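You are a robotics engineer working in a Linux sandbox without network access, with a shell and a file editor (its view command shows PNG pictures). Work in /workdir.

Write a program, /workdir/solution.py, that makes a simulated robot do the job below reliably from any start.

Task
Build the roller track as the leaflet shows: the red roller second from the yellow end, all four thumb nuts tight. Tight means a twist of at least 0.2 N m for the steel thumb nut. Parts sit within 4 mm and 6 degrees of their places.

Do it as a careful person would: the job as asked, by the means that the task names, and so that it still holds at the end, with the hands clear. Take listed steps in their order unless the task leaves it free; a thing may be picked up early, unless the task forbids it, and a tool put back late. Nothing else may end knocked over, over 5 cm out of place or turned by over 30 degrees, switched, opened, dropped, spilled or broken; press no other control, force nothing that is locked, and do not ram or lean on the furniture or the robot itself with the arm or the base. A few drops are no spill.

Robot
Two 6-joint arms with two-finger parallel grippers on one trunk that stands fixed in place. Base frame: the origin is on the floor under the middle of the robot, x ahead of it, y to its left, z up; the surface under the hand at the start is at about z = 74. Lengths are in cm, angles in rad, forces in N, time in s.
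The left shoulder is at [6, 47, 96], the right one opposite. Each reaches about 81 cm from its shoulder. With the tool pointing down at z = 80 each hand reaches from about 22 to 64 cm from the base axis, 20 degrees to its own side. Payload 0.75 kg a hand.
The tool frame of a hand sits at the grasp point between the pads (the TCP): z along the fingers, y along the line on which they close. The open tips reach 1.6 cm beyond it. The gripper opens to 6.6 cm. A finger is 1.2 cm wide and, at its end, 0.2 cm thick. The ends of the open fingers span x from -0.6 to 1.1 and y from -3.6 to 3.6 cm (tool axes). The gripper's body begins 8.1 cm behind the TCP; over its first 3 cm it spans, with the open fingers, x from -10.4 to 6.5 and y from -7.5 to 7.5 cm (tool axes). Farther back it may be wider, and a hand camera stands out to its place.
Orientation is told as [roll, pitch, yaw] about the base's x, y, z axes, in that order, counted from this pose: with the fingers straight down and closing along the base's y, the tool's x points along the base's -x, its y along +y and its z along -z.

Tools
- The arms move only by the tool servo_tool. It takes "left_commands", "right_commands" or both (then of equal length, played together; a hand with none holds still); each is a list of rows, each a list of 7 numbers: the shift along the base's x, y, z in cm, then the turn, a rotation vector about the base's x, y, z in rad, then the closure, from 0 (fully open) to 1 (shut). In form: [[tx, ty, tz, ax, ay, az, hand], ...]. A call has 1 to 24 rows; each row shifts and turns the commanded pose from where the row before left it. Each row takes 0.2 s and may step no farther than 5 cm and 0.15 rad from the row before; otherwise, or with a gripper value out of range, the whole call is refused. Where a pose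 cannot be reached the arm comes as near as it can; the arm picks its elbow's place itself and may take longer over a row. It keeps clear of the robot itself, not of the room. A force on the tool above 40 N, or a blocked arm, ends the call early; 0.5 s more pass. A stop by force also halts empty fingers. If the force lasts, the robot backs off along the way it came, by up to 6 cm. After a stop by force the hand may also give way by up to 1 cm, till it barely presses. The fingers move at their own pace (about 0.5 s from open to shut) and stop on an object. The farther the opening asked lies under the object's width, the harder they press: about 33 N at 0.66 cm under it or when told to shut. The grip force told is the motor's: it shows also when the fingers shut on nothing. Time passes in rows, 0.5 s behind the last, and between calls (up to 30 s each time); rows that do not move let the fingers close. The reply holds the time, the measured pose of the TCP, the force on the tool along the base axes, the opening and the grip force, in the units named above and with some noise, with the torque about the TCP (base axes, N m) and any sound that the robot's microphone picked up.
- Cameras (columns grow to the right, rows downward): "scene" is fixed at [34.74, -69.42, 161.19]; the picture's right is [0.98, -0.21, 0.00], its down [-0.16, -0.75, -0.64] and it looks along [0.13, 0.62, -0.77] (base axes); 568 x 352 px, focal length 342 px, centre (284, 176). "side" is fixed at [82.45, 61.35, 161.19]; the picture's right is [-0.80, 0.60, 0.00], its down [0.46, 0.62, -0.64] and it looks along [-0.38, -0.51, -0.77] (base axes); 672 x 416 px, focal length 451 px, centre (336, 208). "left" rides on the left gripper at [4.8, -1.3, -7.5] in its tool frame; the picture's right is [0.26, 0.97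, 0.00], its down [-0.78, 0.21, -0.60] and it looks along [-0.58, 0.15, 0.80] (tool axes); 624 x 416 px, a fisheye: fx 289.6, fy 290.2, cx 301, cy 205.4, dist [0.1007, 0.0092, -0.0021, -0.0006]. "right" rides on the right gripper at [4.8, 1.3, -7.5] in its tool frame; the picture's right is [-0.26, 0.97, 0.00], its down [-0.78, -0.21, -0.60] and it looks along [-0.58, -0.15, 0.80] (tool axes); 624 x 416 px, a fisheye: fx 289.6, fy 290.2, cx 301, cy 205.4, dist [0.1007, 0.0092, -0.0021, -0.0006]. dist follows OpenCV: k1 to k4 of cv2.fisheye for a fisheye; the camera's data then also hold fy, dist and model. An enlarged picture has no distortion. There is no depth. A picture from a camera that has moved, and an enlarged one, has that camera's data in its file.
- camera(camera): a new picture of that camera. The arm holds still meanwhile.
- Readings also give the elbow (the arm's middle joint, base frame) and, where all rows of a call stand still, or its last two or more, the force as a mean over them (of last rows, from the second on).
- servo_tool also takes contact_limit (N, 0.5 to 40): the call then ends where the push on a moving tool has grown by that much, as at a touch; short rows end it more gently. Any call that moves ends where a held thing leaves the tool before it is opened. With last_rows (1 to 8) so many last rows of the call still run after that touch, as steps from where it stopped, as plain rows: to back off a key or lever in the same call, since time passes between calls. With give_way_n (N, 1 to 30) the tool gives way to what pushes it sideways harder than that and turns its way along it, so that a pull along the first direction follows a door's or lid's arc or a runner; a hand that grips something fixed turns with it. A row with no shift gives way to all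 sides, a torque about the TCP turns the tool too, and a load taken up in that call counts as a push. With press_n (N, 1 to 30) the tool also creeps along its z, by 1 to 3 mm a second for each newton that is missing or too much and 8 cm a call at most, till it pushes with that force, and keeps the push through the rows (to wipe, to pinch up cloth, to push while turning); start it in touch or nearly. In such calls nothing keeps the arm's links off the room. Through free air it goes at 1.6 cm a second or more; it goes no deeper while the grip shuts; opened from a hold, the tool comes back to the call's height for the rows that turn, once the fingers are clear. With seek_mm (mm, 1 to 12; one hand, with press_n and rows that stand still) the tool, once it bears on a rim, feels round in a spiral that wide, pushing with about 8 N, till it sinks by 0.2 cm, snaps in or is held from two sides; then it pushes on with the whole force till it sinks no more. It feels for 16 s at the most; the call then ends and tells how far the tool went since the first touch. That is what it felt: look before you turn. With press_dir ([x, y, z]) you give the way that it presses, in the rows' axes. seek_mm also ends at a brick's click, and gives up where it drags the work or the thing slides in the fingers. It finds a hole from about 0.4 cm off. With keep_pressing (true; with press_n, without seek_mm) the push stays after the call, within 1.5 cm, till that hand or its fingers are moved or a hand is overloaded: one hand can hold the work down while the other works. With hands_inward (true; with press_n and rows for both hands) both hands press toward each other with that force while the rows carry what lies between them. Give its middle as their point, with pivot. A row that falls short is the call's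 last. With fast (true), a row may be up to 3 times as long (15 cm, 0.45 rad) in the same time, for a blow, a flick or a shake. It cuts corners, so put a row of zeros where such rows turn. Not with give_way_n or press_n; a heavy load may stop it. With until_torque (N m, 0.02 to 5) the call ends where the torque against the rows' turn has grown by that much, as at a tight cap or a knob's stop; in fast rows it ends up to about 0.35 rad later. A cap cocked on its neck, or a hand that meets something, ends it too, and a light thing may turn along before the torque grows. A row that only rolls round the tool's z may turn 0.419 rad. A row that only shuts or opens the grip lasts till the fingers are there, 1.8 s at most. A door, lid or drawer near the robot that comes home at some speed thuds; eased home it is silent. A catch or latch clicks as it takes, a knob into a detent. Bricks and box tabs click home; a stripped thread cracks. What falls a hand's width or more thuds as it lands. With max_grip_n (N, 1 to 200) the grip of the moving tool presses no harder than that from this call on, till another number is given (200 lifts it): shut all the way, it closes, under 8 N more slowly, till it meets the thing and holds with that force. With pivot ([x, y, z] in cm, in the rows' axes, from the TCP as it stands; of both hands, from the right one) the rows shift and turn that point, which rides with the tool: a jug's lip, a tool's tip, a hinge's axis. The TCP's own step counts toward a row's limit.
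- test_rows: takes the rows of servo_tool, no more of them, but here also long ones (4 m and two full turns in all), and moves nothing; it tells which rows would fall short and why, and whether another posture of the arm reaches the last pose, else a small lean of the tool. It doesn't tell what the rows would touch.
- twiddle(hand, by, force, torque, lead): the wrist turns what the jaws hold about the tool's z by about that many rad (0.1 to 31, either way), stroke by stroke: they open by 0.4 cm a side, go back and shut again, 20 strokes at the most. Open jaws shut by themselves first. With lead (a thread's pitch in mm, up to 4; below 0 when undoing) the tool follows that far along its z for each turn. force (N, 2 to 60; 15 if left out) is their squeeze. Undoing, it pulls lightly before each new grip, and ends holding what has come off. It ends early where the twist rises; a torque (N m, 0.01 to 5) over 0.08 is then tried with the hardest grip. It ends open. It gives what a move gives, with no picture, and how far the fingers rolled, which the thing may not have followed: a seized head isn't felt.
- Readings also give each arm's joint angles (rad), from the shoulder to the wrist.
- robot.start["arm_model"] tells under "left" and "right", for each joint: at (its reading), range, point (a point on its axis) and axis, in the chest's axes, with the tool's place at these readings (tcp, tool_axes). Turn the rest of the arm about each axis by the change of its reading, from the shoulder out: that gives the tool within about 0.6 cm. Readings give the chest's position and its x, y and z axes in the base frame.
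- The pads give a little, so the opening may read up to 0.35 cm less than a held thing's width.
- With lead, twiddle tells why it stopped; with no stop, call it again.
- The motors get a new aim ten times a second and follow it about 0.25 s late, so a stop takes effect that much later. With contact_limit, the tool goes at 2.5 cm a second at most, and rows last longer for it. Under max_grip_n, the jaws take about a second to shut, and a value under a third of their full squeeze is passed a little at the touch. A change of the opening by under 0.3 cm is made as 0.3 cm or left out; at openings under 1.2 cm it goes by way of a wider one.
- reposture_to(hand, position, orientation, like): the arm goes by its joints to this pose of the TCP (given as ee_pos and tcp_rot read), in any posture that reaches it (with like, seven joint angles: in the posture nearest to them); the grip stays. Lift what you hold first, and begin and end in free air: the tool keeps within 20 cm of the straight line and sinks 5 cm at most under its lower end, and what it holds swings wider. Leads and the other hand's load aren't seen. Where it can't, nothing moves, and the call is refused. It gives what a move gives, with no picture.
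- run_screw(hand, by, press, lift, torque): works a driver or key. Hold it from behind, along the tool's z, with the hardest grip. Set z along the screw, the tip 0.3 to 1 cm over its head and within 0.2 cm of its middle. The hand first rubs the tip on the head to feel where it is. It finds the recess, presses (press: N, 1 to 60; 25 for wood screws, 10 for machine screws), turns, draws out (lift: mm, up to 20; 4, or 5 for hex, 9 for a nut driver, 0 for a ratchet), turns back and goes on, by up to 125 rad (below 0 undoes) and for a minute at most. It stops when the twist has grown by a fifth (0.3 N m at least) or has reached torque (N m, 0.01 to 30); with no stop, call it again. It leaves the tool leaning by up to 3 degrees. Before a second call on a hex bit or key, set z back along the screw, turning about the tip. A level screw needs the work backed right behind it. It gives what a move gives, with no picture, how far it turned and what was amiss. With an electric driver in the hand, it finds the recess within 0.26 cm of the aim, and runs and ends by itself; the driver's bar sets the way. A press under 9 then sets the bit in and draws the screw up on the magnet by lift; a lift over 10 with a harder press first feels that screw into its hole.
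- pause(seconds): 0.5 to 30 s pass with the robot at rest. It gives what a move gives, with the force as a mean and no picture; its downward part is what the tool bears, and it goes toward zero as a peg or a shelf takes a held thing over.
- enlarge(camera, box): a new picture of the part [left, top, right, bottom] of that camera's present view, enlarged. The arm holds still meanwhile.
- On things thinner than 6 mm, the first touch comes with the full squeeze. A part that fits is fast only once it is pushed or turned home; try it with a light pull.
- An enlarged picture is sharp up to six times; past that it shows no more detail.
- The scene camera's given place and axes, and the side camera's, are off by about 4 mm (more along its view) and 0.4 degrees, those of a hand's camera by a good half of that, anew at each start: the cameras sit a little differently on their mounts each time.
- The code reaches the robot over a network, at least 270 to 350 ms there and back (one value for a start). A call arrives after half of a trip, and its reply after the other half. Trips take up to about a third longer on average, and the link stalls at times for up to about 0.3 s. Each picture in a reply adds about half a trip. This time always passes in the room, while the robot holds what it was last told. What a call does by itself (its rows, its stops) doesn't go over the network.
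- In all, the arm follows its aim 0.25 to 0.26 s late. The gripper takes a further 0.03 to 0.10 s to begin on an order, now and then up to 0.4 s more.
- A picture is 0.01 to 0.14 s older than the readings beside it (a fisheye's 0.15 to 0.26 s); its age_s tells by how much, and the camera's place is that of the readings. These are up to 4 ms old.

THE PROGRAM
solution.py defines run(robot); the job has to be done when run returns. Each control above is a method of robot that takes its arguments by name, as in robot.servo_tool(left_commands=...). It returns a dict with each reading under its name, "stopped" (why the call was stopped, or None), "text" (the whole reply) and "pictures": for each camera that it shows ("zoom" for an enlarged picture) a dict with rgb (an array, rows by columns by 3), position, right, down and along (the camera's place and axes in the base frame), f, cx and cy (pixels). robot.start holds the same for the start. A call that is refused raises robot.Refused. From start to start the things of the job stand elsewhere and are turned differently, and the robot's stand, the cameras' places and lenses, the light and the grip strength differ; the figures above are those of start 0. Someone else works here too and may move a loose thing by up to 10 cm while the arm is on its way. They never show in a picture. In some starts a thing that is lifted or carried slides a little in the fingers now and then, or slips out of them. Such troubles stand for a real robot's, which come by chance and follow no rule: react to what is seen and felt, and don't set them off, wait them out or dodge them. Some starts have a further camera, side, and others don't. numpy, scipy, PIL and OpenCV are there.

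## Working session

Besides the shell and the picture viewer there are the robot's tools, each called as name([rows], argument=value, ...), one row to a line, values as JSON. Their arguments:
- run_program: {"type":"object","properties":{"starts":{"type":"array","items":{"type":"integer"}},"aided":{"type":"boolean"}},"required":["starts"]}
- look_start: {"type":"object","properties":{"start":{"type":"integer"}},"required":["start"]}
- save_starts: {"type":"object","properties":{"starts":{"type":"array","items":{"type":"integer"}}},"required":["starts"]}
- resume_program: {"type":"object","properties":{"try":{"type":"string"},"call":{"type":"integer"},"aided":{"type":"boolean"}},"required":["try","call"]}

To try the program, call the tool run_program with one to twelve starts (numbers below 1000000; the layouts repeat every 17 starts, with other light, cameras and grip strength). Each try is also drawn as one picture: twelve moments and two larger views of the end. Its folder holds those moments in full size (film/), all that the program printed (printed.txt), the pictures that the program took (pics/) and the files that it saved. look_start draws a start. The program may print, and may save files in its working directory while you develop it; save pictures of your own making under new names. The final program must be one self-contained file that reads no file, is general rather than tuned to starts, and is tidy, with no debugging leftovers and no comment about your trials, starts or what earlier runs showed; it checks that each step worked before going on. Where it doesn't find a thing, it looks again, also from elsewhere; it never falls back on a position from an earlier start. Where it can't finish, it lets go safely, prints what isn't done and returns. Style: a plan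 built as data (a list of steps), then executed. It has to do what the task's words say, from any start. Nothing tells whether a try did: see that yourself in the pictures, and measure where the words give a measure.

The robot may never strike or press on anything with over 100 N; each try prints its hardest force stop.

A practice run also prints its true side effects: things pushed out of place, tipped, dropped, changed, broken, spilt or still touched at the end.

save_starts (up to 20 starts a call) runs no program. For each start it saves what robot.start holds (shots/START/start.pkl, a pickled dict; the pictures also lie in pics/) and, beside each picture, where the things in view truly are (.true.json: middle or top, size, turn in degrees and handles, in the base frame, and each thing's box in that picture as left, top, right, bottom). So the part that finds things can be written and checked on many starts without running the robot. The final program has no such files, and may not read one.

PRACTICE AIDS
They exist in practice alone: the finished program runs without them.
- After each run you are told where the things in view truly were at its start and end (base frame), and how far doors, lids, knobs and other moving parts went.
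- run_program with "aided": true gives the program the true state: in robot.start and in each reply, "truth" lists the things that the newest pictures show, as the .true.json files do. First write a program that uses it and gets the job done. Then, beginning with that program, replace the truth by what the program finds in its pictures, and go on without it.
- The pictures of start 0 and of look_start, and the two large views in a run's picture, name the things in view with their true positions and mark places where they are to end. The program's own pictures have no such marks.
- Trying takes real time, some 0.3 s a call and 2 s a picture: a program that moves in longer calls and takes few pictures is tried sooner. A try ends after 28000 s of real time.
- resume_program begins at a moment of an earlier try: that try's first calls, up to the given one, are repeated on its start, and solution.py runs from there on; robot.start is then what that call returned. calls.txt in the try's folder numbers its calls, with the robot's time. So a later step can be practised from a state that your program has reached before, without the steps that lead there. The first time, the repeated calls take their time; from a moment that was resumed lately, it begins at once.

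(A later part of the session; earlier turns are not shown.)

```bash
cd /workdir/dev/src; wc -l *; cat a_head* b_shapes*
```

```text
   106 a_head.py
   274 b_shapes.py
   181 c_vision.py
   316 d_arm.py
   313 e_bench.py
   139 e_overview.py
   309 f_watch.py
   390 g_hands.py
    66 h_plan.py
  2094 total
"""Builds the roller track of the leaflet with two soft arms.

Every part is found, gripped and set in by fitting its known shape to the pictures of the hand cameras.
The far side of the frame lies beyond the reach of an upright hand, so the rails are first laid aside,
parts are passed to the hand that needs them, and the frame is drawn to the front of the table.
Lengths are in cm, angles in rad, and a pose is a 4 x 4 matrix.
"""
import itertools
from collections import Counter
from copy import copy
from dataclasses import dataclass
from functools import partial
from typing import Callable

import cv2
import numpy as np
from scipy.spatial.transform import Rotation

cv2.setNumThreads(1)

TABLE = 74.0
HANDS = ("left", "right")
SIDE = {"left": 1.0, "right": -1.0}
OTHER = {"left": "right", "right": "left"}
FULL_OPENING = 6.6
FINGERTIP = 1.75
FINGERTIP_CORNERS = np.array([(0.9, 0, 1.75), (-0.35, 0, 1.85)])
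PAD = np.array([0.2, 0, FINGERTIP - 0.5])
X, Y, Z = np.eye(3)
# The axes of a tool that points down: in the base's axes, and in those of a body that it grips.
DOWN, ONTO = np.diag([-1.0, 1.0, -1.0]), np.diag([1.0, -1.0, -1.0])


# ---------------------------------------------------------------- poses

def rotation(vector):
    return cv2.Rodrigues(np.asarray(vector, float))[0]


def rotation_vector(matrix):
    return Rotation.from_matrix(matrix).as_rotvec()


def pose(position=(0, 0, 0), axes=None):
    result = np.eye(4)
    result[:3, 3] = position
    if axes is not None:
        result[:3, :3] = axes
    return result


def flat(x, y, yaw, z=TABLE):
    return pose((x, y, z), rotation(yaw * Z))


def heading(placed):
    return np.arctan2(placed[1, 0], placed[0, 0])


def inverse(placed):
    return pose(-placed[:3, :3].T @ placed[:3, 3], placed[:3, :3].T)


def carry(placed, points):
    return points @ placed[:3, :3].T + placed[:3, 3]


def shifted(placed, shift):
    return pose(shift) @ placed


def from_twist(twist):
    return pose(twist[:3], rotation(twist[3:]))


def to_twist(placed):
    return np.r_[placed[:3, 3], rotation_vector(placed[:3, :3])]


def wrapped(angle):
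    return (angle + np.pi) % (2 * np.pi) - np.pi


def between(start, end, share):
    return start @ from_twist(share * to_twist(inverse(start) @ end))


def adjoint(placed):
    axes, result = placed[:3, :3], np.zeros((6, 6))
    result[:3, :3] = result[3:, 3:] = axes
    result[:3, 3:] = np.cross(placed[:3, 3], axes.T).T
    return result


def spread(shifts, turns, pivot=np.eye(4)):
    """The covariance of a body's pose, in its own axes, that may shift along and turn about the pivot's axes."""
    root = adjoint(pivot) * np.r_[np.broadcast_to(shifts, 3), np.broadcast_to(turns, 3)]
    return root @ root.T


def unit(vector):
    return vector / np.maximum(np.linalg.norm(vector, axis=-1, keepdims=True), 1e-9)


def dot(first, second):
    return np.sum(first * second, axis=-1)


# ---------------------------------------------------------------- shapes

# A cue weighs the relative change of red, green and blue that tells a face from what lies beside it.
ANY = (0, 0, 0)
LIGHT = (0.33, 0.34, 0.33)
METAL = (-0.5, 0, 1.5)
YELLOW = (0.5, 0.5, -1)
BLUE = (-1, 0, 1)
RED = (1, -1, 0)
DARK = (-1, 0, 0)


class Shape:
    """Points on the edges of a body, its round rods, and boxes that hide what lies behind it."""

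    def __init__(self):
        self.edges = np.zeros((0, 6, 3))
        self.holes = []
        self.rods = []
        self.boxes = []

    def add(self, points, along, face, side, cue, inner_cue):
        """Edge points between two faces: `cue` holds where they lie on the outline, `inner_cue` elsewhere."""
        fields = [np.broadcast_to(field, points.shape) for field in (points, along, face, side, cue, inner_cue)]
        self.edges = np.concatenate([self.edges, np.stack(fields, axis=1)])

    def line(self, start, end, face, side, cue, inner_cue=None, gap=0.35):
        start, end = np.array(start, float), np.array(end, float)
        count = max(1, round(np.linalg.norm(end - start) / gap) - 1)
        points = np.linspace(start, end, count + 2)[1:-1]
        self.add(points, unit(end - start), face, side, cue, cue if inner_cue is None else inner_cue)

    def ring(self, centre, axis, radius, kind, cue, inner_cue=None, count=16):
        """A circle: the "rim" of an end face, a "hole" or a "spot" in a face, or a "band" round a rod."""
        angles = np.arange(count)[:, None] * 2 * np.pi / count
        first = np.cross(axis, X if abs(axis[0]) < 0.9 else Y)
        out = np.cos(angles) * first + np.sin(angles) * np.cross(axis, first)
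        face, side = {"rim": (axis, out), "hole": (axis, axis - 0.01 * out), "spot": (axis, axis + 0.01 * out),
                      "band": (out, out + 0.01 * axis)}[kind]
        if kind == "hole":
            self.holes += range(len(self.edges), len(self.edges) + count)
        self.add(centre + radius * out, np.cross(axis, out), face, unit(side), cue,
                 cue if inner_cue is None else inner_cue)

    def rod(self, start, end, radius, cue=ANY, gap=0.3):
        start, end = np.array(start, float), np.array(end, float)
        count = max(3, round(np.linalg.norm(end - start) / gap))
        self.rods.append((np.linspace(start, end, count), unit(end - start), radius, np.array(cue, float)))

    def top(self, low, high, cue, inner_cue=None, ends=True):
        (x0, y0), (x1, y1, z) = low[:2], high
        for y, side in ((y0, -Y), (y1, Y)):
            self.line((x0, y, z), (x1, y, z), Z, side, cue, inner_cue)
        for x, side in ((x0, -X), (x1, X)) if ends else ():
            self.line((x, y0, z), (x, y1, z), Z, side, cue, inner_cue, gap=0.25)

    def include(self, other, placed, edges=True):
        """Adds another shape that stands square to this one."""
        turn = placed[:3, :3].T
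        self.boxes += [np.sort(carry(placed, np.array(box, float)), axis=0) for box in other.boxes]
        if edges:
            moved = other.edges.copy()
            moved[:, 0] = carry(placed, moved[:, 0])
            moved[:, 1:4] = moved[:, 1:4] @ turn
            self.edges = np.concatenate([self.edges, moved])
            self.rods += [(carry(placed, points), axis @ turn, radius, cue) for points, axis, radius, cue in other.rods]
        return self

    def hides(self, points, eye):
        hidden = np.zeros(len(points), bool)
        rays = eye - points
        rays = np.where(np.abs(rays) < 1e-9, 1e-9, rays)
        for low, high in self.boxes:
            first, second = (np.add(low, 0.03) - points) / rays, (np.subtract(high, 0.03) - points) / rays
            enters, leaves = np.minimum(first, second).max(axis=1), np.maximum(first, second).min(axis=1)
            hidden |= (leaves > np.maximum(enters, 0)) & (enters < 1)
        return hidden

    def seen_from(self, eye):
        """The edge points in view, with their directions, the way off their face, and their cues."""
        points, along, face, side, cue, inner_cue = self.edges.transpose(1, 0, 2)
        sight = unit(eye - points)
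        face_seen, side_seen = dot(sight, face) > 0.02, dot(sight, side) > 0.02
        blend = dot(face, side)[:, None]
        off = unit(np.where(face_seen[:, None], side - blend * face, face - blend * side))
        cue = np.where((face_seen & side_seen)[:, None], inner_cue, cue)
        found = [np.stack([points, along, off, cue], axis=1)[face_seen | side_seen]]
        found[0] = found[0][~self.hides(found[0][:, 0], eye)]
        for middle, axis, radius, cue in self.rods:
            toward = eye - middle[0] - axis * dot(eye - middle[0], axis)
            lean = min(radius / np.linalg.norm(toward), 0.99)
            for sign in (-1, 1):
                off = lean * unit(toward) + sign * np.sqrt(1 - lean ** 2) * np.cross(axis, unit(toward))
                rows = np.stack(np.broadcast_arrays(middle + radius * off, axis, off, cue), axis=1)
                found.append(rows if radius > 1 and len(self.boxes) < 3 else rows[~self.hides(rows[:, 0], eye)])
        return np.concatenate(found).transpose(1, 0, 2)


# The frame's x runs toward its yellow end, and its z up from the table.
FRAME_LENGTH, FRAME_OUTER, FRAME_INNER, WALL_TOP = 17.0, 9.8, 7.5, 4.8
SLOTS = (12.5, 7.5, 2.5, -2.5, -7.5, -12.5)
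SLOT_FLOOR, AXLE_RADIUS = 3.8, 0.35
STUD_X, STUD_Y, STUD_TOP = 10.0, 8.7, 8.1
BAR_X, BAR_TOP, PIN_Y, PIN_TOP = 15.8, 3.0, 4.0, 5.2


def stud_shape(foot):
    shape = Shape()
    shape.rod((0, 0, foot + 0.25), (0, 0, STUD_TOP - 0.15), 0.3, gap=0.15 if foot > WALL_TOP else 0.3)
    shape.ring(STUD_TOP * Z, Z, 0.228, "spot", ANY, count=10)
    return shape


def frame_shape():
    shape = Shape()
    bounds = np.r_[-FRAME_LENGTH - 0.635, sorted(SLOTS), FRAME_LENGTH + 0.635]
    for y0, y1 in ((-FRAME_OUTER, -FRAME_INNER), (FRAME_INNER, FRAME_OUTER)):
        shape.boxes.append(((-FRAME_LENGTH, y0, 0), (FRAME_LENGTH, y1, SLOT_FLOOR)))
        for start, end in zip(bounds[:-1] + 0.635, bounds[1:] - 0.635):
            shape.top((start, y0), (end, y1, WALL_TOP), METAL)
            shape.boxes.append(((start, y0, 0), (end, y1, WALL_TOP)))
        for x in SLOTS:
            for y, side in ((y0, -Y), (y1, Y)):
                shape.line((x - 0.435, y, SLOT_FLOOR), (x + 0.435, y, SLOT_FLOOR), Z, side, METAL, gap=0.25)
        for x in (-STUD_X, STUD_X):
            shape.include(stud_shape(WALL_TOP), pose((x, np.sign(y0) * STUD_Y, 0)))
    for x, cue, inner_cue in ((BAR_X, YELLOW, LIGHT), (-BAR_X, DARK, ANY)):
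        shape.boxes.append(((x - 1.2, -FRAME_INNER, 0), (x + 1.2, FRAME_INNER, BAR_TOP)))
        for side in (-X, X):
            middle = np.array([x, 0, BAR_TOP]) + 1.19 * side
            shape.line(middle - FRAME_INNER * Y, middle + FRAME_INNER * Y, Z, side, cue, inner_cue)
        for y in (-PIN_Y, PIN_Y):
            shape.rod((x, y, BAR_TOP + 0.5), (x, y, PIN_TOP - 0.2), 0.4, METAL)
            shape.ring(np.array([x, y, PIN_TOP]), Z, 0.25, "spot", LIGHT, count=10)
    return shape


def bar_shape(size, hole_x, hole_radius, cue):
    """A bar along x with two upright holes."""
    shape = Shape()
    x, y, z = np.divide(size, 2)
    shape.boxes.append(((-x, -y, -z), (x, y, z)))
    shape.top((-x, -y), (x, y, z), cue, ANY if cue == DARK else LIGHT)
    for sign in (-1, 1):
        shape.ring(np.array([sign * hole_x, 0, z]), Z, hole_radius, "hole", LIGHT)
        shape.line((-x, sign * y, -z), (x, sign * y, -z), sign * Y, -Z, cue, gap=0.9)
        shape.line((sign * x, -y, -z), (sign * x, y, -z), sign * X, -Z, cue, gap=0.6)
        for other in (-1, 1):
            shape.line((sign * x, other * y, -z), (sign * x, other * y, z), sign * X, other * Y, cue, ANY, gap=0.5)
    return shape


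def roller_shape(cue):
    """A roller along x."""
    shape = Shape()
    shape.rod(-6.4 * X, 6.4 * X, 1.5, cue)
    shape.boxes += [((-7.1, -1.37, -0.6), (7.1, 1.37, 0.6)), ((-7.1, -1.05, -1.05), (7.1, 1.05, 1.05))]
    for side in (-X, X):
        shape.ring(6.6 * side, side, 1.5, "band", LIGHT if cue == ANY else RED, count=40)
        shape.rod(7.4 * side, 8.25 * side, AXLE_RADIUS, gap=0.2)
    return shape


def nut_face():
    shape = Shape()
    shape.ring(0.71 * Z, Z, 1.17, "rim", ANY, count=56)
    shape.ring(0.71 * Z, Z, 0.3, "hole", LIGHT, count=24)
    return shape


def nut_shape():
    """A knurled disc on a collar."""
    shape = nut_face()
    shape.rod(-0.1 * Z, 0.55 * Z, 1.19)
    shape.ring(-0.21 * Z, -Z, 1.17, "rim", ANY, count=24)
    shape.ring(-0.71 * Z, -Z, 0.78, "rim", ANY, count=32)
    shape.ring(-0.71 * Z, -Z, 0.35, "hole", LIGHT, count=24)
    for angle in np.radians((22, 45, 68)):
        x, y = np.cos(angle), np.sin(angle)
        shape.boxes += [((-radius * x, -radius * y, low), (radius * x, radius * y, high))
                        for radius, low, high in ((1.17, -0.21, 0.71), (0.78, -0.71, 0))]
    return shape


@dataclass(eq=False)
class Kind:
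    """A sort of part. Its origin is in its middle, and the fingers close along its y."""
    name: str
    size: tuple
    shape: Shape
    colour: str
    offset: float       # how far off its middle it is gripped, so that the camera sees an end or a hole
    tips: float         # how high above its middle the fingertips end
    gripped: float      # what the opening reads while it is held
    entry: float        # how far it sinks after it first meets the frame
    span: float         # how far off its middle it meets the frame
    round_about: int = None
    tip_axis: tuple = (1, 0, 0)
    tip_angles: tuple = (0, np.pi / 2)     # the ways it can lie on the table, turned about the tip axis

    def hull(self):
        """Points on the part's surface that are the first to touch something."""
        if self.round_about == 2:
            return np.array([(radius * np.cos(angle), radius * np.sin(angle), z) for angle in np.arange(8) * np.pi / 4
                             for radius, z in ((1.22, 0.71), (1.22, -0.21), (0.8, -0.71))])
        corners = itertools.product(np.linspace(-0.5, 0.5, int(self.size[0])), (-0.5, 0.5), (-0.5, 0.5))
        return np.array(list(corners)) * self.size

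    def tipped(self, x, y, yaw, angle):
        """The part's pose when it touches the table, turned about its tip axis."""
        axes = rotation(yaw * Z) @ rotation(np.multiply(angle, self.tip_axis))
        return pose((x, y, TABLE - np.min(self.hull() @ axes[2])), axes)

    def grip(self, tilt, offset):
        """The tool's pose in the part's axes."""
        tool = pose(axes=rotation(tilt * Y) @ ONTO)
        lowest = carry(tool, FINGERTIP_CORNERS)[:, 2].min()
        return shifted(tool, (offset - carry(tool, PAD)[0], 0, self.tips - lowest))

    def tipped_grips(self, angle):
        """The tool's poses, in the part's axes, that grip it while it lies tipped, each with its lean."""
        placed, grips = self.tipped(0, 0, 0, angle), []
        for spin, tilt in itertools.product((0, np.pi), (-0.8, -0.65, -0.5, 0.5, 0.65, 0.8) if self is NUT else [0]):
            tool = flat(0, 0, spin, placed[2, 3]) @ self.grip(tilt, self.offset)
            tool = shifted(tool, 0.25 * (self is NUT) * placed[:3, 2])
            tool = shifted(tool, max(0, TABLE + 0.25 - carry(tool, FINGERTIP_CORNERS)[:, 2].min()) * Z)
            grips.append((inverse(placed) @ tool, abs(tilt)))
        return grips

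    def spins(self):
        """The turns that leave the part as it is, each with the lean that it gives the hand."""
        if self.round_about == 2:
            return [(pose(axes=rotation(yaw * Z)), 0.0) for yaw in np.arange(12) * np.pi / 6]
        rolls = np.linspace(-0.36, 0.36, 9) if self.round_about == 0 else [0.0]
        return [(pose(axes=rotation(yaw * Z) @ rotation(roll * X)), abs(roll)) for yaw in (0, np.pi) for roll in rolls]

    def upright(self, placed):
        """The same place, told with the part's z as near to up as its roundness allows."""
        if self.round_about != 0:
            return placed
        across = unit(np.cross(Z, placed[:3, 0]))
        return pose(placed[:3, 3], np.stack([placed[:3, 0], across, np.cross(placed[:3, 0], across)], axis=1))


def bar_kind(name, size, hole_x, hole_radius, cue, colour, offset, bite, entry):
    shape = bar_shape(size, hole_x, hole_radius, cue)
    return Kind(name, size, shape, colour, offset, size[2] / 2 - bite, 2.13, entry, hole_x)


def roller_kind(name, cue, colour):
    shape = roller_shape(cue)
    return Kind(name, (16.8, 3, 3), shape, colour, 3.0, -0.6, 2.87, 1.0, 8.0, round_about=0, tip_angles=(0,))


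RAIL = bar_kind("rail", (34, 2.2, 2.2), STUD_X, 0.36, BLUE, "blue", 6.2, 1.5, STUD_TOP - WALL_TOP)
END_STOP = bar_kind("end stop", (12, 2.2, 4.6), PIN_Y, 0.45, YELLOW, "yellow", 0.4, 2.1, PIN_TOP - BAR_TOP)
ENTRY_BLOCK = bar_kind("entry block", (12, 2.2, 2.6), PIN_Y, 0.46, DARK, "dark", 0.4, 1.3, PIN_TOP - BAR_TOP)
RED_ROLLER = roller_kind("red roller", RED, "red")
PLAIN_ROLLER = roller_kind("plain roller", ANY, "light")
NUT = Kind("thumb nut", (2.4, 2.4, 1.42), nut_shape(), "grey", 0.0, -0.5, 2.36, 0.6, 0.0,
           round_about=2, tip_axis=(0, 1, 0), tip_angles=(0, 0.87, np.pi / 2, np.pi))

# The leaflet: each sort of part with its seats in the frame's axes, in the order of the steps.
AXLE_HEIGHT, RAIL_TOP, THREAD = SLOT_FLOOR + AXLE_RADIUS, WALL_TOP + 2.2, 0.6
LEAFLET = {
    RED_ROLLER: [flat(SLOTS[1], 0, np.pi / 2, AXLE_HEIGHT)],
    PLAIN_ROLLER: [flat(x, 0, np.pi / 2, AXLE_HEIGHT) for x in SLOTS if x != SLOTS[1]],
    END_STOP: [flat(BAR_X, 0, np.pi / 2, BAR_TOP + 2.3)],
    ENTRY_BLOCK: [flat(-BAR_X, 0, np.pi / 2, BAR_TOP + 1.3)],
    RAIL: [flat(0, y, 0, WALL_TOP + 1.1) for y in (-STUD_Y, STUD_Y)],
    NUT: [flat(x, y, 0, RAIL_TOP + 0.71) for x in (-STUD_X, STUD_X) for y in (-STUD_Y, STUD_Y)],
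}
```

```bash
cd /workdir; grep -v "candidate\|  part \|  frame " runs/027_start1006/report.txt | cut -c1-220 | sed -n 30,200p
```

```text
 112  207.9 TAKE entry block left 0.04 [28.8 33.6 75.3] to [30.   0.  75.3] 
 114  214.0   holes 0.84
 118  219.6    opening 2.11 22.1 [ 0.2 -0.1 -1.4]
 119  219.6   held entry block q 0.84 n 61 [-0.8  0.1  0.9  0.1  4.2 -0.1] [-0.3  0.   1.8] holes 0.69
 119  219.6    carry 26 [79.3 79.3 79.3 79.3 79.9 81.9 83.9 83.9 83.9 81.9 79.9 80.7 80.7 80.7 80.2 80.2 79.3 79.3 79.3 79.3 79.3 79.3 79.3 79.3 79.3 79.3]
 120  223.9 NOTE stopped in row 12 (left hand): the held thing left the tool; the commanded pose is now the measured one
 120  223.9 TROUBLE lay each entry block ready a move was stopped: stopped in row 12 (left hand): the held thing left the tool; the commanded pose is now the measured one
 120  223.9 STEP free the hands
 123  231.0 STEP find the frame and the parts
 150  265.6 STEP find a way for the frame
 150  265.6 STEP lay each rail ready
 150  265.6 STEP lay each end stop ready
 150  265.6 STEP lay each entry block ready
 150  265.6 TAKE entry block left 0.07 [30.3 28.9 75.3] to [33.   0.  75.3] 
 152  279.7   holes 0.72
 156  285.2    opening 2.11 21.6 [0.8 0.8 0.2]
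 157  285.2   held entry block q 0.84 n 62 [-1.   0.1  1.1  0.1  4.1  0.4] [-0.4  0.   2. ] holes 0.65
 157  285.2    carry 23 [79.5 79.5 79.5 79.6 80.1 80.6 82.  84.  84.  84.  84.  84.  84.  84.  84.  82.  80.  79.5 79.5 79.5 79.5 79.5 79.5]
 160  292.7   held entry block q 0.79 n 62 [ 0.1 -0.1 -0.2 -0.1  3.1 -1. ] [-0.4 -0.   2. ] holes 0.58
 162  295.4    lay [0.2 0.4 0.5] [ 2.  17.1 -6.6  5.  -6.9  0.4]
 163  296.4    lay [ 0.9 -1.   0.5] [ 2.  18.6 -1.9  4.3 -7.8 -2.3]
 168  301.6 TAKE entry block right 0.00 [33.1 -0.1 75.4] to [ 42.  -42.   75.3] 
 171  312.7   holes 0.97
 178  321.6    opening 2.11 21.6 [ 0.5 -0.4 -1.6]
 179  321.6   held entry block q 0.83 n 59 [-0.  -0.  -0.2  0.4 13.4  4.9] [-0.2 -0.   1.7] holes 0.75
 179  321.6    carry 38 [79.2 79.2 79.2 79.2 79.2 79.2 80.5 80.5 80.5 80.5 80.5 80.5 80.5 80.6 80.6 80.6 80.6 80.7 80.7 80.7 80.7 80.7 80.7 80.7 80.7 80.7 80.7 80.5 80.5 80.5 80.5 82.  82.  82.  80.  80.  79.3 79.3]
 182  332.2   held entry block q 0.84 n 61 [ 0.1  0.   2.   0.1 18.3 -1.4] [-0.2 -0.   1.9] holes 0.75
 184  335.0    lay [ 0.1 -0.2  0.8] [-0.6 21.6  0.6  0.1  1.2  4. ]
 185  336.1    lay [ 0.3 -0.3  0.6] [ 3.6 25.4 -8.8 -5.6 -1.4 10. ]
 190  341.5 STEP lay each thumb nut ready
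 190  341.5 TAKE thumb nut right 0.00 [ 32.3 -21.2  74.7] to [34.5  0.  74.7] 
 192  348.1   holes 1.00
 197  355.0    opening 2.40 22.3 [1.3 1.9 1.3]
 198  355.0   held thumb nut q 0.96 n 80 [-0.  -0.2 -0.8  0.5  0.7 -0.3] [ 0.4 -0.   1.4] holes 1.00
 198  355.0    carry 14 [78. 78. 78. 78. 78. 78. 78. 78. 78. 78. 78. 78. 78. 78.]
 200  359.6   held thumb nut q 0.90 n 80 [-0.  -0.   0.   0.9  6.7 -0.1] [ 0.4 -0.   1.4] holes 1.00
 202  362.2    lay [-1.   1.1  0.3] [-4.7 16.8  4.6 -2.8 -3.  -4.9]
 203  363.3    lay [-0.9  1.3  0.3] [-5.4 18.8 -3.7 -0.7 -9.4 -4.6]
 208  368.5 TAKE thumb nut left 0.00 [34.4  0.1 74.7] to [39.  48.  74.7] 
 211  380.8   holes 1.00
 217  388.6    opening 2.40 21.8 [ 0.9 -0.3 -0.2]
 218  388.6   held thumb nut q 0.91 n 80 [-0.4  0.1 -1.5 -0.4 13.   0. ] [0.2 0.  1.2] holes 1.00
 218  388.6    carry 36 [77.7 77.7 77.7 77.7 78.4 79.4 81.2 82.7 82.7 82.7 82.4 82.4 82.4 82.4 82.1 81.2 81.2 81.3 81.3 81.3 81.3 81.3 81.3 81.3 80.6 80.1 78.3 78.  77.7 77.7 77.7 77.7 77.7 77.7 77.7 77.7]
 221  398.7   held thumb nut q 0.66 n 80 [ -0.3   0.1   0.4  -0.9 -11.2   0.1] [0.2 0.  1.2] holes 0.12
 223  402.0    lay [-0.1  0.3  1.2] [-0.6 22.4 -9.   1.1 -4.5 -2.7]
 224  403.1    lay [ 0.4  0.4 -0.1] [  3.7  22.9  -6.2   1.2 -10.3  -7.5]
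 229  408.2 TAKE thumb nut right 0.00 [ 38.4 -27.3  74.7] to [34.5  0.  74.7] 
 232  417.1   holes 1.00
 236  422.9    opening 2.38 22.3 [ 0.7 -1.5 -0.9]
 237  422.9   held thumb nut q 0.89 n 80 [ 0.2 -0.1 -0.4  0.6 -0.8  0. ] [ 0.2 -0.   1.2] holes 1.00
 237  422.9    carry 22 [77.8 77.8 77.8 77.8 77.8 77.8 77.8 77.8 77.8 77.8 77.8 77.8 77.8 77.8 77.8 77.8 77.8 77.8 77.8 77.8 77.8 77.8]
 239  429.3   held thumb nut q 0.91 n 80 [ 0.2 -0.  -0.1  1.7 10.7 -0. ] [ 0.2 -0.   1.2] holes 1.00
 241  432.1    lay [ 1.4 -1.6  0.2] [ 4.9 16.1  6.3  5.4 -9.8 -4. ]
 242  433.1    lay [ 1.7 -0.7  0.3] [ 4.5 19.3  7.   5.6 -9.9 -7.8]
 247  438.3 TAKE thumb nut left 0.00 [34.7 -0.1 74.8] to [30.  33.  74.7] 
 250  450.6   holes 1.00
 257  459.5    opening 2.38 22.0 [-1.1 -0.1 -0.9]
 258  459.5   held thumb nut q 0.89 n 80 [-0.4  0.4 -0.6  2.7 -3.9 -0.1] [0.1 0.  1.2] holes 1.00
 258  459.5    carry 26 [77.8 77.8 77.8 77.8 77.8 77.8 77.8 77.8 78.1 80.1 82.1 82.4 82.4 82.4 82.3 82.3 82.3 82.3 81.9 80.6 80.1 79.1 78.6 77.8 77.8 77.8]
 261  467.4   held thumb nut q 0.90 n 80 [-0.1 -0.1  0.2  2.3 -6.3  0.1] [0.1 0.  1.2] holes 1.00
 263  470.6    lay [ 0.8 -0.7  1. ] [ -3.1  19.5  -2.8  -0.9 -11.8  -2.2]
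 264  471.6    lay [ 1.1 -0.8 -0.2] [-3.8 23.2  7.3  7.7 -9.7 -5. ]
 269  476.8 STEP lay each red roller ready
 269  476.8 STEP lay each plain roller ready
 269  476.8 STEP draw the frame nearer
 325  581.6 STEP mount red roller 1
 325  581.6 TAKE red roller left 0.06 [49.3 25.2 75.6] to [34.   7.5 78.2] mounting
 327  586.5   holes 1.00
 332  593.4    opening 2.90 21.6 [-0.2 -0.2 -0.6]
 333  593.4   held red roller q 0.95 n 75 [-0.6  0.1 -0.1  0.  -2.6  0.3] [-2.9  0.   1.2] holes 1.00
 333  593.4    carry 15 [80.3 80.3 82.3 84.3 84.3 84.3 85.2 87.2 87.3 87.5 87.7 87.8 87.8 87.8 87.8]
 335  599.5   held red roller q 0.92 n 76 [-0.  -0.   0.1 -0.  -0.7  0.4] [-2.9  0.   1.2] holes 1.00
 340  604.7   held red roller q 0.95 n 76 [-0.1  0.1  0.1  0.   0.5 -0.1] [-2.9  0.   1.2] holes 1.00
 342  606.5   held red roller q 0.92 n 76 [-0.  -0.   0.  -0.   0.3  0.1] [-2.9  0.   1.2] holes 1.00
 342  606.5    insert red roller 0.3 0.2 0.11 [-0.6  0.1] [-2.  19.   0.9  0.4 -0.9  0.1]
 344  608.2   held red roller q 0.96 n 76 [ 0.  -0.  -0.  -0.   1.1  0.2] [-2.9  0.   1.2] holes 1.00
 344  608.2    insert red roller -0.1 0.2 0.15 [ 0.2 -0.4] [ -3.4  21.4 -10.    0.3  -1.5   2.5]
 349  614.3    seated red roller 0.09 0.004
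 349  614.3 STEP mount plain roller 1
 349  614.3 TAKE plain roller left 0.05 [55.5 44.3 75.6] to [34.1 12.5 78.2] mounting
 351  619.9   holes 1.00
 355  625.9    opening 2.88 22.7 [ 1.2  0.5 -1.2]
 356  625.9   held plain roller q 0.84 n 74 [-0.3  0.2  0.8  0.  -9.3  8.1] [-2.7 -0.   1.2] holes 1.00
 356  625.9    carry 27 [79.6 79.8 79.8 79.8 80.3 82.3 82.7 82.7 82.7 82.7 82.7 82.7 81.5 81.9 83.9 83.9 83.9 84.3 84.7 86.7 87.  87.3 87.5 87.7 87.7 87.7 87.7]
 359  635.2   held plain roller q 0.89 n 74 [ 0.1 -0.2 -0.5 -0.   1.6 -1.1] [-2.7 -0.   1.2] holes 1.00
 362  638.0   held plain roller q 0.93 n 73 [ 0.  -0.  -0.1 -0.   1.2 -0.5] [-2.7 -0.   1.2] holes 1.00
 364  639.6   held plain roller q 0.89 n 73 [ 0.  -0.  -0.1 -0.   4.3  1.1] [-2.7 -0.   1.2] holes 1.00
 364  639.6    insert plain roller 0.3 0.2 0.03 [ 1.3 -0.1] [ 3.7 15.1  5.  -1.2  1.4  0.2]
 366  641.3   held plain roller q 0.95 n 73 [ 0.   0.  -0.   0.   2.5 -1.1] [-2.7 -0.   1.2] holes 1.00
 366  641.3    insert plain roller -0.1 0.2 0.15 [ 1.3 -0.7] [ 4.6 18.1 10.7 -5.9 -9.9  7.3]
 371  647.6    seated plain roller 0.24 0.005
 371  647.6 STEP mount plain roller 2
 371  647.6 TAKE plain roller left 0.06 [49.1 31.  76.1] to [34.   2.5 78.2] mounting
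 373  651.9   holes 1.00
 379  660.5    opening 2.88 22.0 [0.6 0.1 2.1]
 380  660.5   held plain roller q 0.93 n 75 [-0.2  0.2  0.1 -0.  -0.2  2.9] [-2.8  0.   1.5] holes 1.00
 380  660.5    carry 29 [80.6 80.6 80.6 80.6 80.5 80.4 80.3 80.6 80.6 80.6 80.6 81.5 83.5 85.5 87.5 87.5 87.5 85.5 85.  85.  84.2 84.  84.3 84.4 84.6 84.8 84.8 84.8 84.8]
 383  669.8   held plain roller q 0.82 n 76 [-0.2  0.2  0.6 -0.  -3.8  1.9] [-2.8  0.   1.5] holes 1.00
 386  672.8   held plain roller q 0.92 n 76 [-0.1  0.1  0.2 -0.  -1.6  1.3] [-2.8  0.   1.5] holes 1.00
 388  674.4   held plain roller q 0.86 n 76 [ 0.1 -0.1 -0.3  0.   3.4 -0.5] [-2.8  0.   1.5] holes 1.00
 388  674.4    insert plain roller 0.3 0.2 0.08 [-0.6 -0.1] [ 2.4 17.1  1.  -6.3  0.3  3.9]
 390  676.1   held plain roller q 0.83 n 76 [ 0.  -0.  -0.1  0.  -8.6 -0. ] [-2.8  0.   1.5] holes 1.00
 390  676.1    insert plain roller -0.1 0.2 0.1 [-0.7 -0.2] [ 3.1 18.6 -0.3 -9.7 -6.4  7.9]
 395  682.4    seated plain roller 0.07 0.005
 395  682.4 STEP mount plain roller 3
 395  682.4 TAKE plain roller right 0.10 [ 55.5 -23.2  75.8] to [33.9 -2.5 78.2] mounting
 398  691.2   holes 1.00
 404  699.8    opening 2.88 22.3 [-0.2 -0.2 -0.6]
 405  699.8   held plain roller q 0.86 n 76 [-0.1  0.2 -0.3  0.  -0.7  3.1] [-2.8  0.   1.2] holes 1.00
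 405  699.8    carry 22 [80.3 80.3 80.3 80.6 82.6 83.  83.  83.  83.9 83.9 83.9 83.9 84.3 84.7 84.7 84.7 84.7 84.7 84.7 84.7 84.6 84.6]
 408  707.7   held plain roller q 0.74 n 76 [-0.2 -0.1  0.7 -0.  -4.6 -2.1] [-2.8  0.   1.2] holes 1.00
 410  709.6   held plain roller q 0.84 n 76 [ 0.2  0.2 -0.6  0.   5.2  2.4] [-2.8  0.   1.2] holes 1.00
 412  711.5   held plain roller q 0.93 n 76 [-0.   0.   0.1  0.   0.6 -0.1] [-2.8  0.   1.2] holes 1.00
 412  711.5    insert plain roller 0.3 0.2 -0.14 [ 0.9 -0.4] [-1.4 11.7  4.6 -0.4  1.  -6.2]
 414  713.1   held plain roller q 0.89 n 76 [-0.  -0.   0.  -0.  -1.2  0.3] [-2.8  0.   1.2] holes 1.00
 414  713.1    insert plain roller -0.1 0.2 0.08 [ 0.6 -0.4] [ 2.6 18.4  2.8  5.1 -6.4 -3.9]
 419  718.8    seated plain roller 0.06 0.004
 419  718.8 STEP mount plain roller 4
 419  718.8 TAKE plain roller right 0.09 [ 53.7 -29.   75.8] to [33.9 -7.5 78.2] mounting
 421  723.8   holes 1.00
 426  731.3    opening 2.88 21.6 [-1.5  0.1  0.3]
 427  731.3   held plain roller q 0.87 n 76 [ 0.6  0.2 -0.5 -0.   2.4 -1.1] [-2.9  0.   1.2] holes 1.00
 427  731.3    carry 21 [80.4 80.4 80.4 80.4 80.4 80.4 80.4 80.4 80.4 82.3 84.3 84.4 84.5 84.5 85.7 87.7 87.8 87.8 87.9 87.9 87.9]
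 430  739.5   held plain roller q 0.78 n 76 [-0.1 -0.   0.3 -0.  -2.3 -0.9] [-2.9  0.   1.3] holes 1.00
 435  744.5   held plain roller q 0.89 n 76 [ 0.2  0.1 -0.4 -0.   4.4  2.1] [-2.9  0.   1.2] holes 1.00
 437  746.4   held plain roller q 0.91 n 76 [ 0.1  0.  -0.2 -0.   1.5 -0.5] [-2.9  0.   1.2] holes 1.00
 437  746.4    insert plain roller 0.3 0.2 0.08 [1.5 0.8] [-0.6 14.1  6.9 -1.5  1.3 -1.9]
 439  748.1   held plain roller q 0.92 n 76 [-0.  -0.   0.1 -0.   3.3 -0.2] [-2.9  0.   1.2] holes 1.00
 439  748.1    insert plain roller -0.1 0.2 0.1 [1.8 0.7] [ 3.4 18.2  8.1  0.7 -3.8 -3.7]
 444  753.9    seated plain roller 0.19 0.002
 444  753.9 STEP mount plain roller 5
 444  753.9 TAKE plain roller right 0.08 [ 51.9 -34.8  75.7] to [ 33.9 -12.5  78.2] mounting
 446  758.7   holes 1.00
 452  766.6    opening 2.88 21.8 [-0.6  1.4 -0.4]
 453  766.6   held plain roller q 0.91 n 77 [-0.3  0.1 -0.5 -0.   4.8 11.1] [-2.9 -0.   1.1] holes 1.00
 453  766.6    carry 21 [80.4 80.4 80.4 80.4 80.4 80.4 80.4 80.4 80.4 80.4 80.4 80.4 80.4 82.4 84.4 84.4 84.5 85.7 87.7 87.7 87.7]
 456  774.8   held plain roller q 0.83 n 76 [ 0.  -0.   0.4 -0.  57.6 -2.4] [-2.9 -0.   1.4] holes 1.00
 459  777.6   held plain roller q 0.79 n 76 [ 0.2  0.2 -0.5  0.   5.   1.5] [-2.9 -0.   1.3] holes 1.00
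 461  779.5   held plain roller q 0.89 n 76 [ 0.1  0.  -0.2  0.   1.3  0.2] [-2.9 -0.   1.3] holes 1.00
 461  779.5    insert plain roller 0.3 0.2 -0.04 [-0.1  0.3] [ 1.1 13.2  4.1  5.   1.1 -5.5]
 463  781.1   held plain roller q 0.91 n 76 [-0.  -0.   0.  -0.   5.2 -0.2] [-2.9 -0.   1.3] holes 1.00
 463  781.1    insert plain roller -0.1 0.2 0.2 [-0.2  0.2] [ -2.8  22.    3.6   3.1 -10.1  -3.4]
 468  787.1    seated plain roller 0.15 0.002
 468  787.1 STEP mount end stop 1
 468  787.1 TAKE end stop left 0.10 [36.  27.5 76.2] to [34.1 15.8 79.3] mounting
 471  795.4   holes 1.00
 475  801.3    opening 2.14 21.9 [-1.4  1.5 -2.1]
 476  801.3   held end stop q 0.75 n 61 [ 0.4 -0.1 -0.1  0.  -0.9 -5. ] [-0.3 -0.   1.8] holes 0.96
 476  801.3    carry 15 [80.3 81.7 81.7 81.7 81.7 81.7 83.3 83.5 85.5 85.5 85.5 85.5 86.  86.  86. ]
 478  806.6   held end stop q 0.84 n 61 [ 0.  -0.1 -0.3 -0.5  9.5 -1.4] [-0.3 -0.   1.8] holes 1.00
 480  809.0   held end stop q 0.80 n 61 [-0.3  0.1  0.4  0.  -5.2  1.3] [-0.3  0.   1.8] holes 0.85
 487  817.0   held end stop q 0.84 n 61 [ 0.3 -0.1 -0.1  0.4 -3.1  1.6] [-0.3 -0.   1.8] holes 0.89
 489  818.8   held end stop q 0.82 n 61 [-0.   0.   0.1  0.8 -1.9  0.9] [-0.3 -0.   1.8] holes 0.81
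 489  818.8    insert end stop 1.5 0.2 -0.12 [-0.6 -0.1] [-3.9  9.2  9.4  4.2 -8.3 -3.5]
 491  820.9   held end stop q 0.82 n 61 [ 0.1 -0.  -0.2  0.5  1.2 -1.3] [-0.3 -0.   1.8] holes 0.93
 491  820.9    insert end stop -0.1 0.2 0.06 [-0.2 -0.5] [-3.4 19.2  4.4  3.6 -4.3 -1.2]
 496  826.7    seated end stop 0.06 0.003
 496  826.7 STEP mount entry block 1
 496  826.7 TAKE entry block right 0.04 [ 42.1 -42.   75.3] to [ 33.9 -15.8  78.3] mounting
 499  833.7   holes 1.00
 503  839.6    opening 2.11 21.2 [-0.2 -0.2 -1.5]
 504  839.6   held entry block q 0.82 n 60 [-0.2  0.3 -0.1  0.6  7.9  1.8] [-0.2  0.   1.7] holes 0.83
 504  839.6    carry 18 [79.3 80.  80.  80.  80.  80.  80.  80.  79.9 79.9 79.9 80.  82.  84.  84.3 84.9 84.9 84.9]
 505  843.8 NOTE stopped in row 12 (right hand): the held thing left the tool; the commanded pose is now the measured one
 505  843.8 TROUBLE mount entry block 1 a move was stopped: stopped in row 12 (right hand): the held thing left the tool; the commanded pose is now the measured one
 505  843.8 STEP free the hands
 508  849.4 STEP find the frame and the parts
 535  883.8   earlier entry block [ 41.8 -42. ]
 560  921.8 STEP mount entry block 1
 560  921.8 TAKE entry block right 0.04 [ 40.  -32.   75.3] to [ 33.9 -15.8  78.3] mounting
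 562  933.8 TROUBLE mount entry block 1 the entry block is not where it was
```

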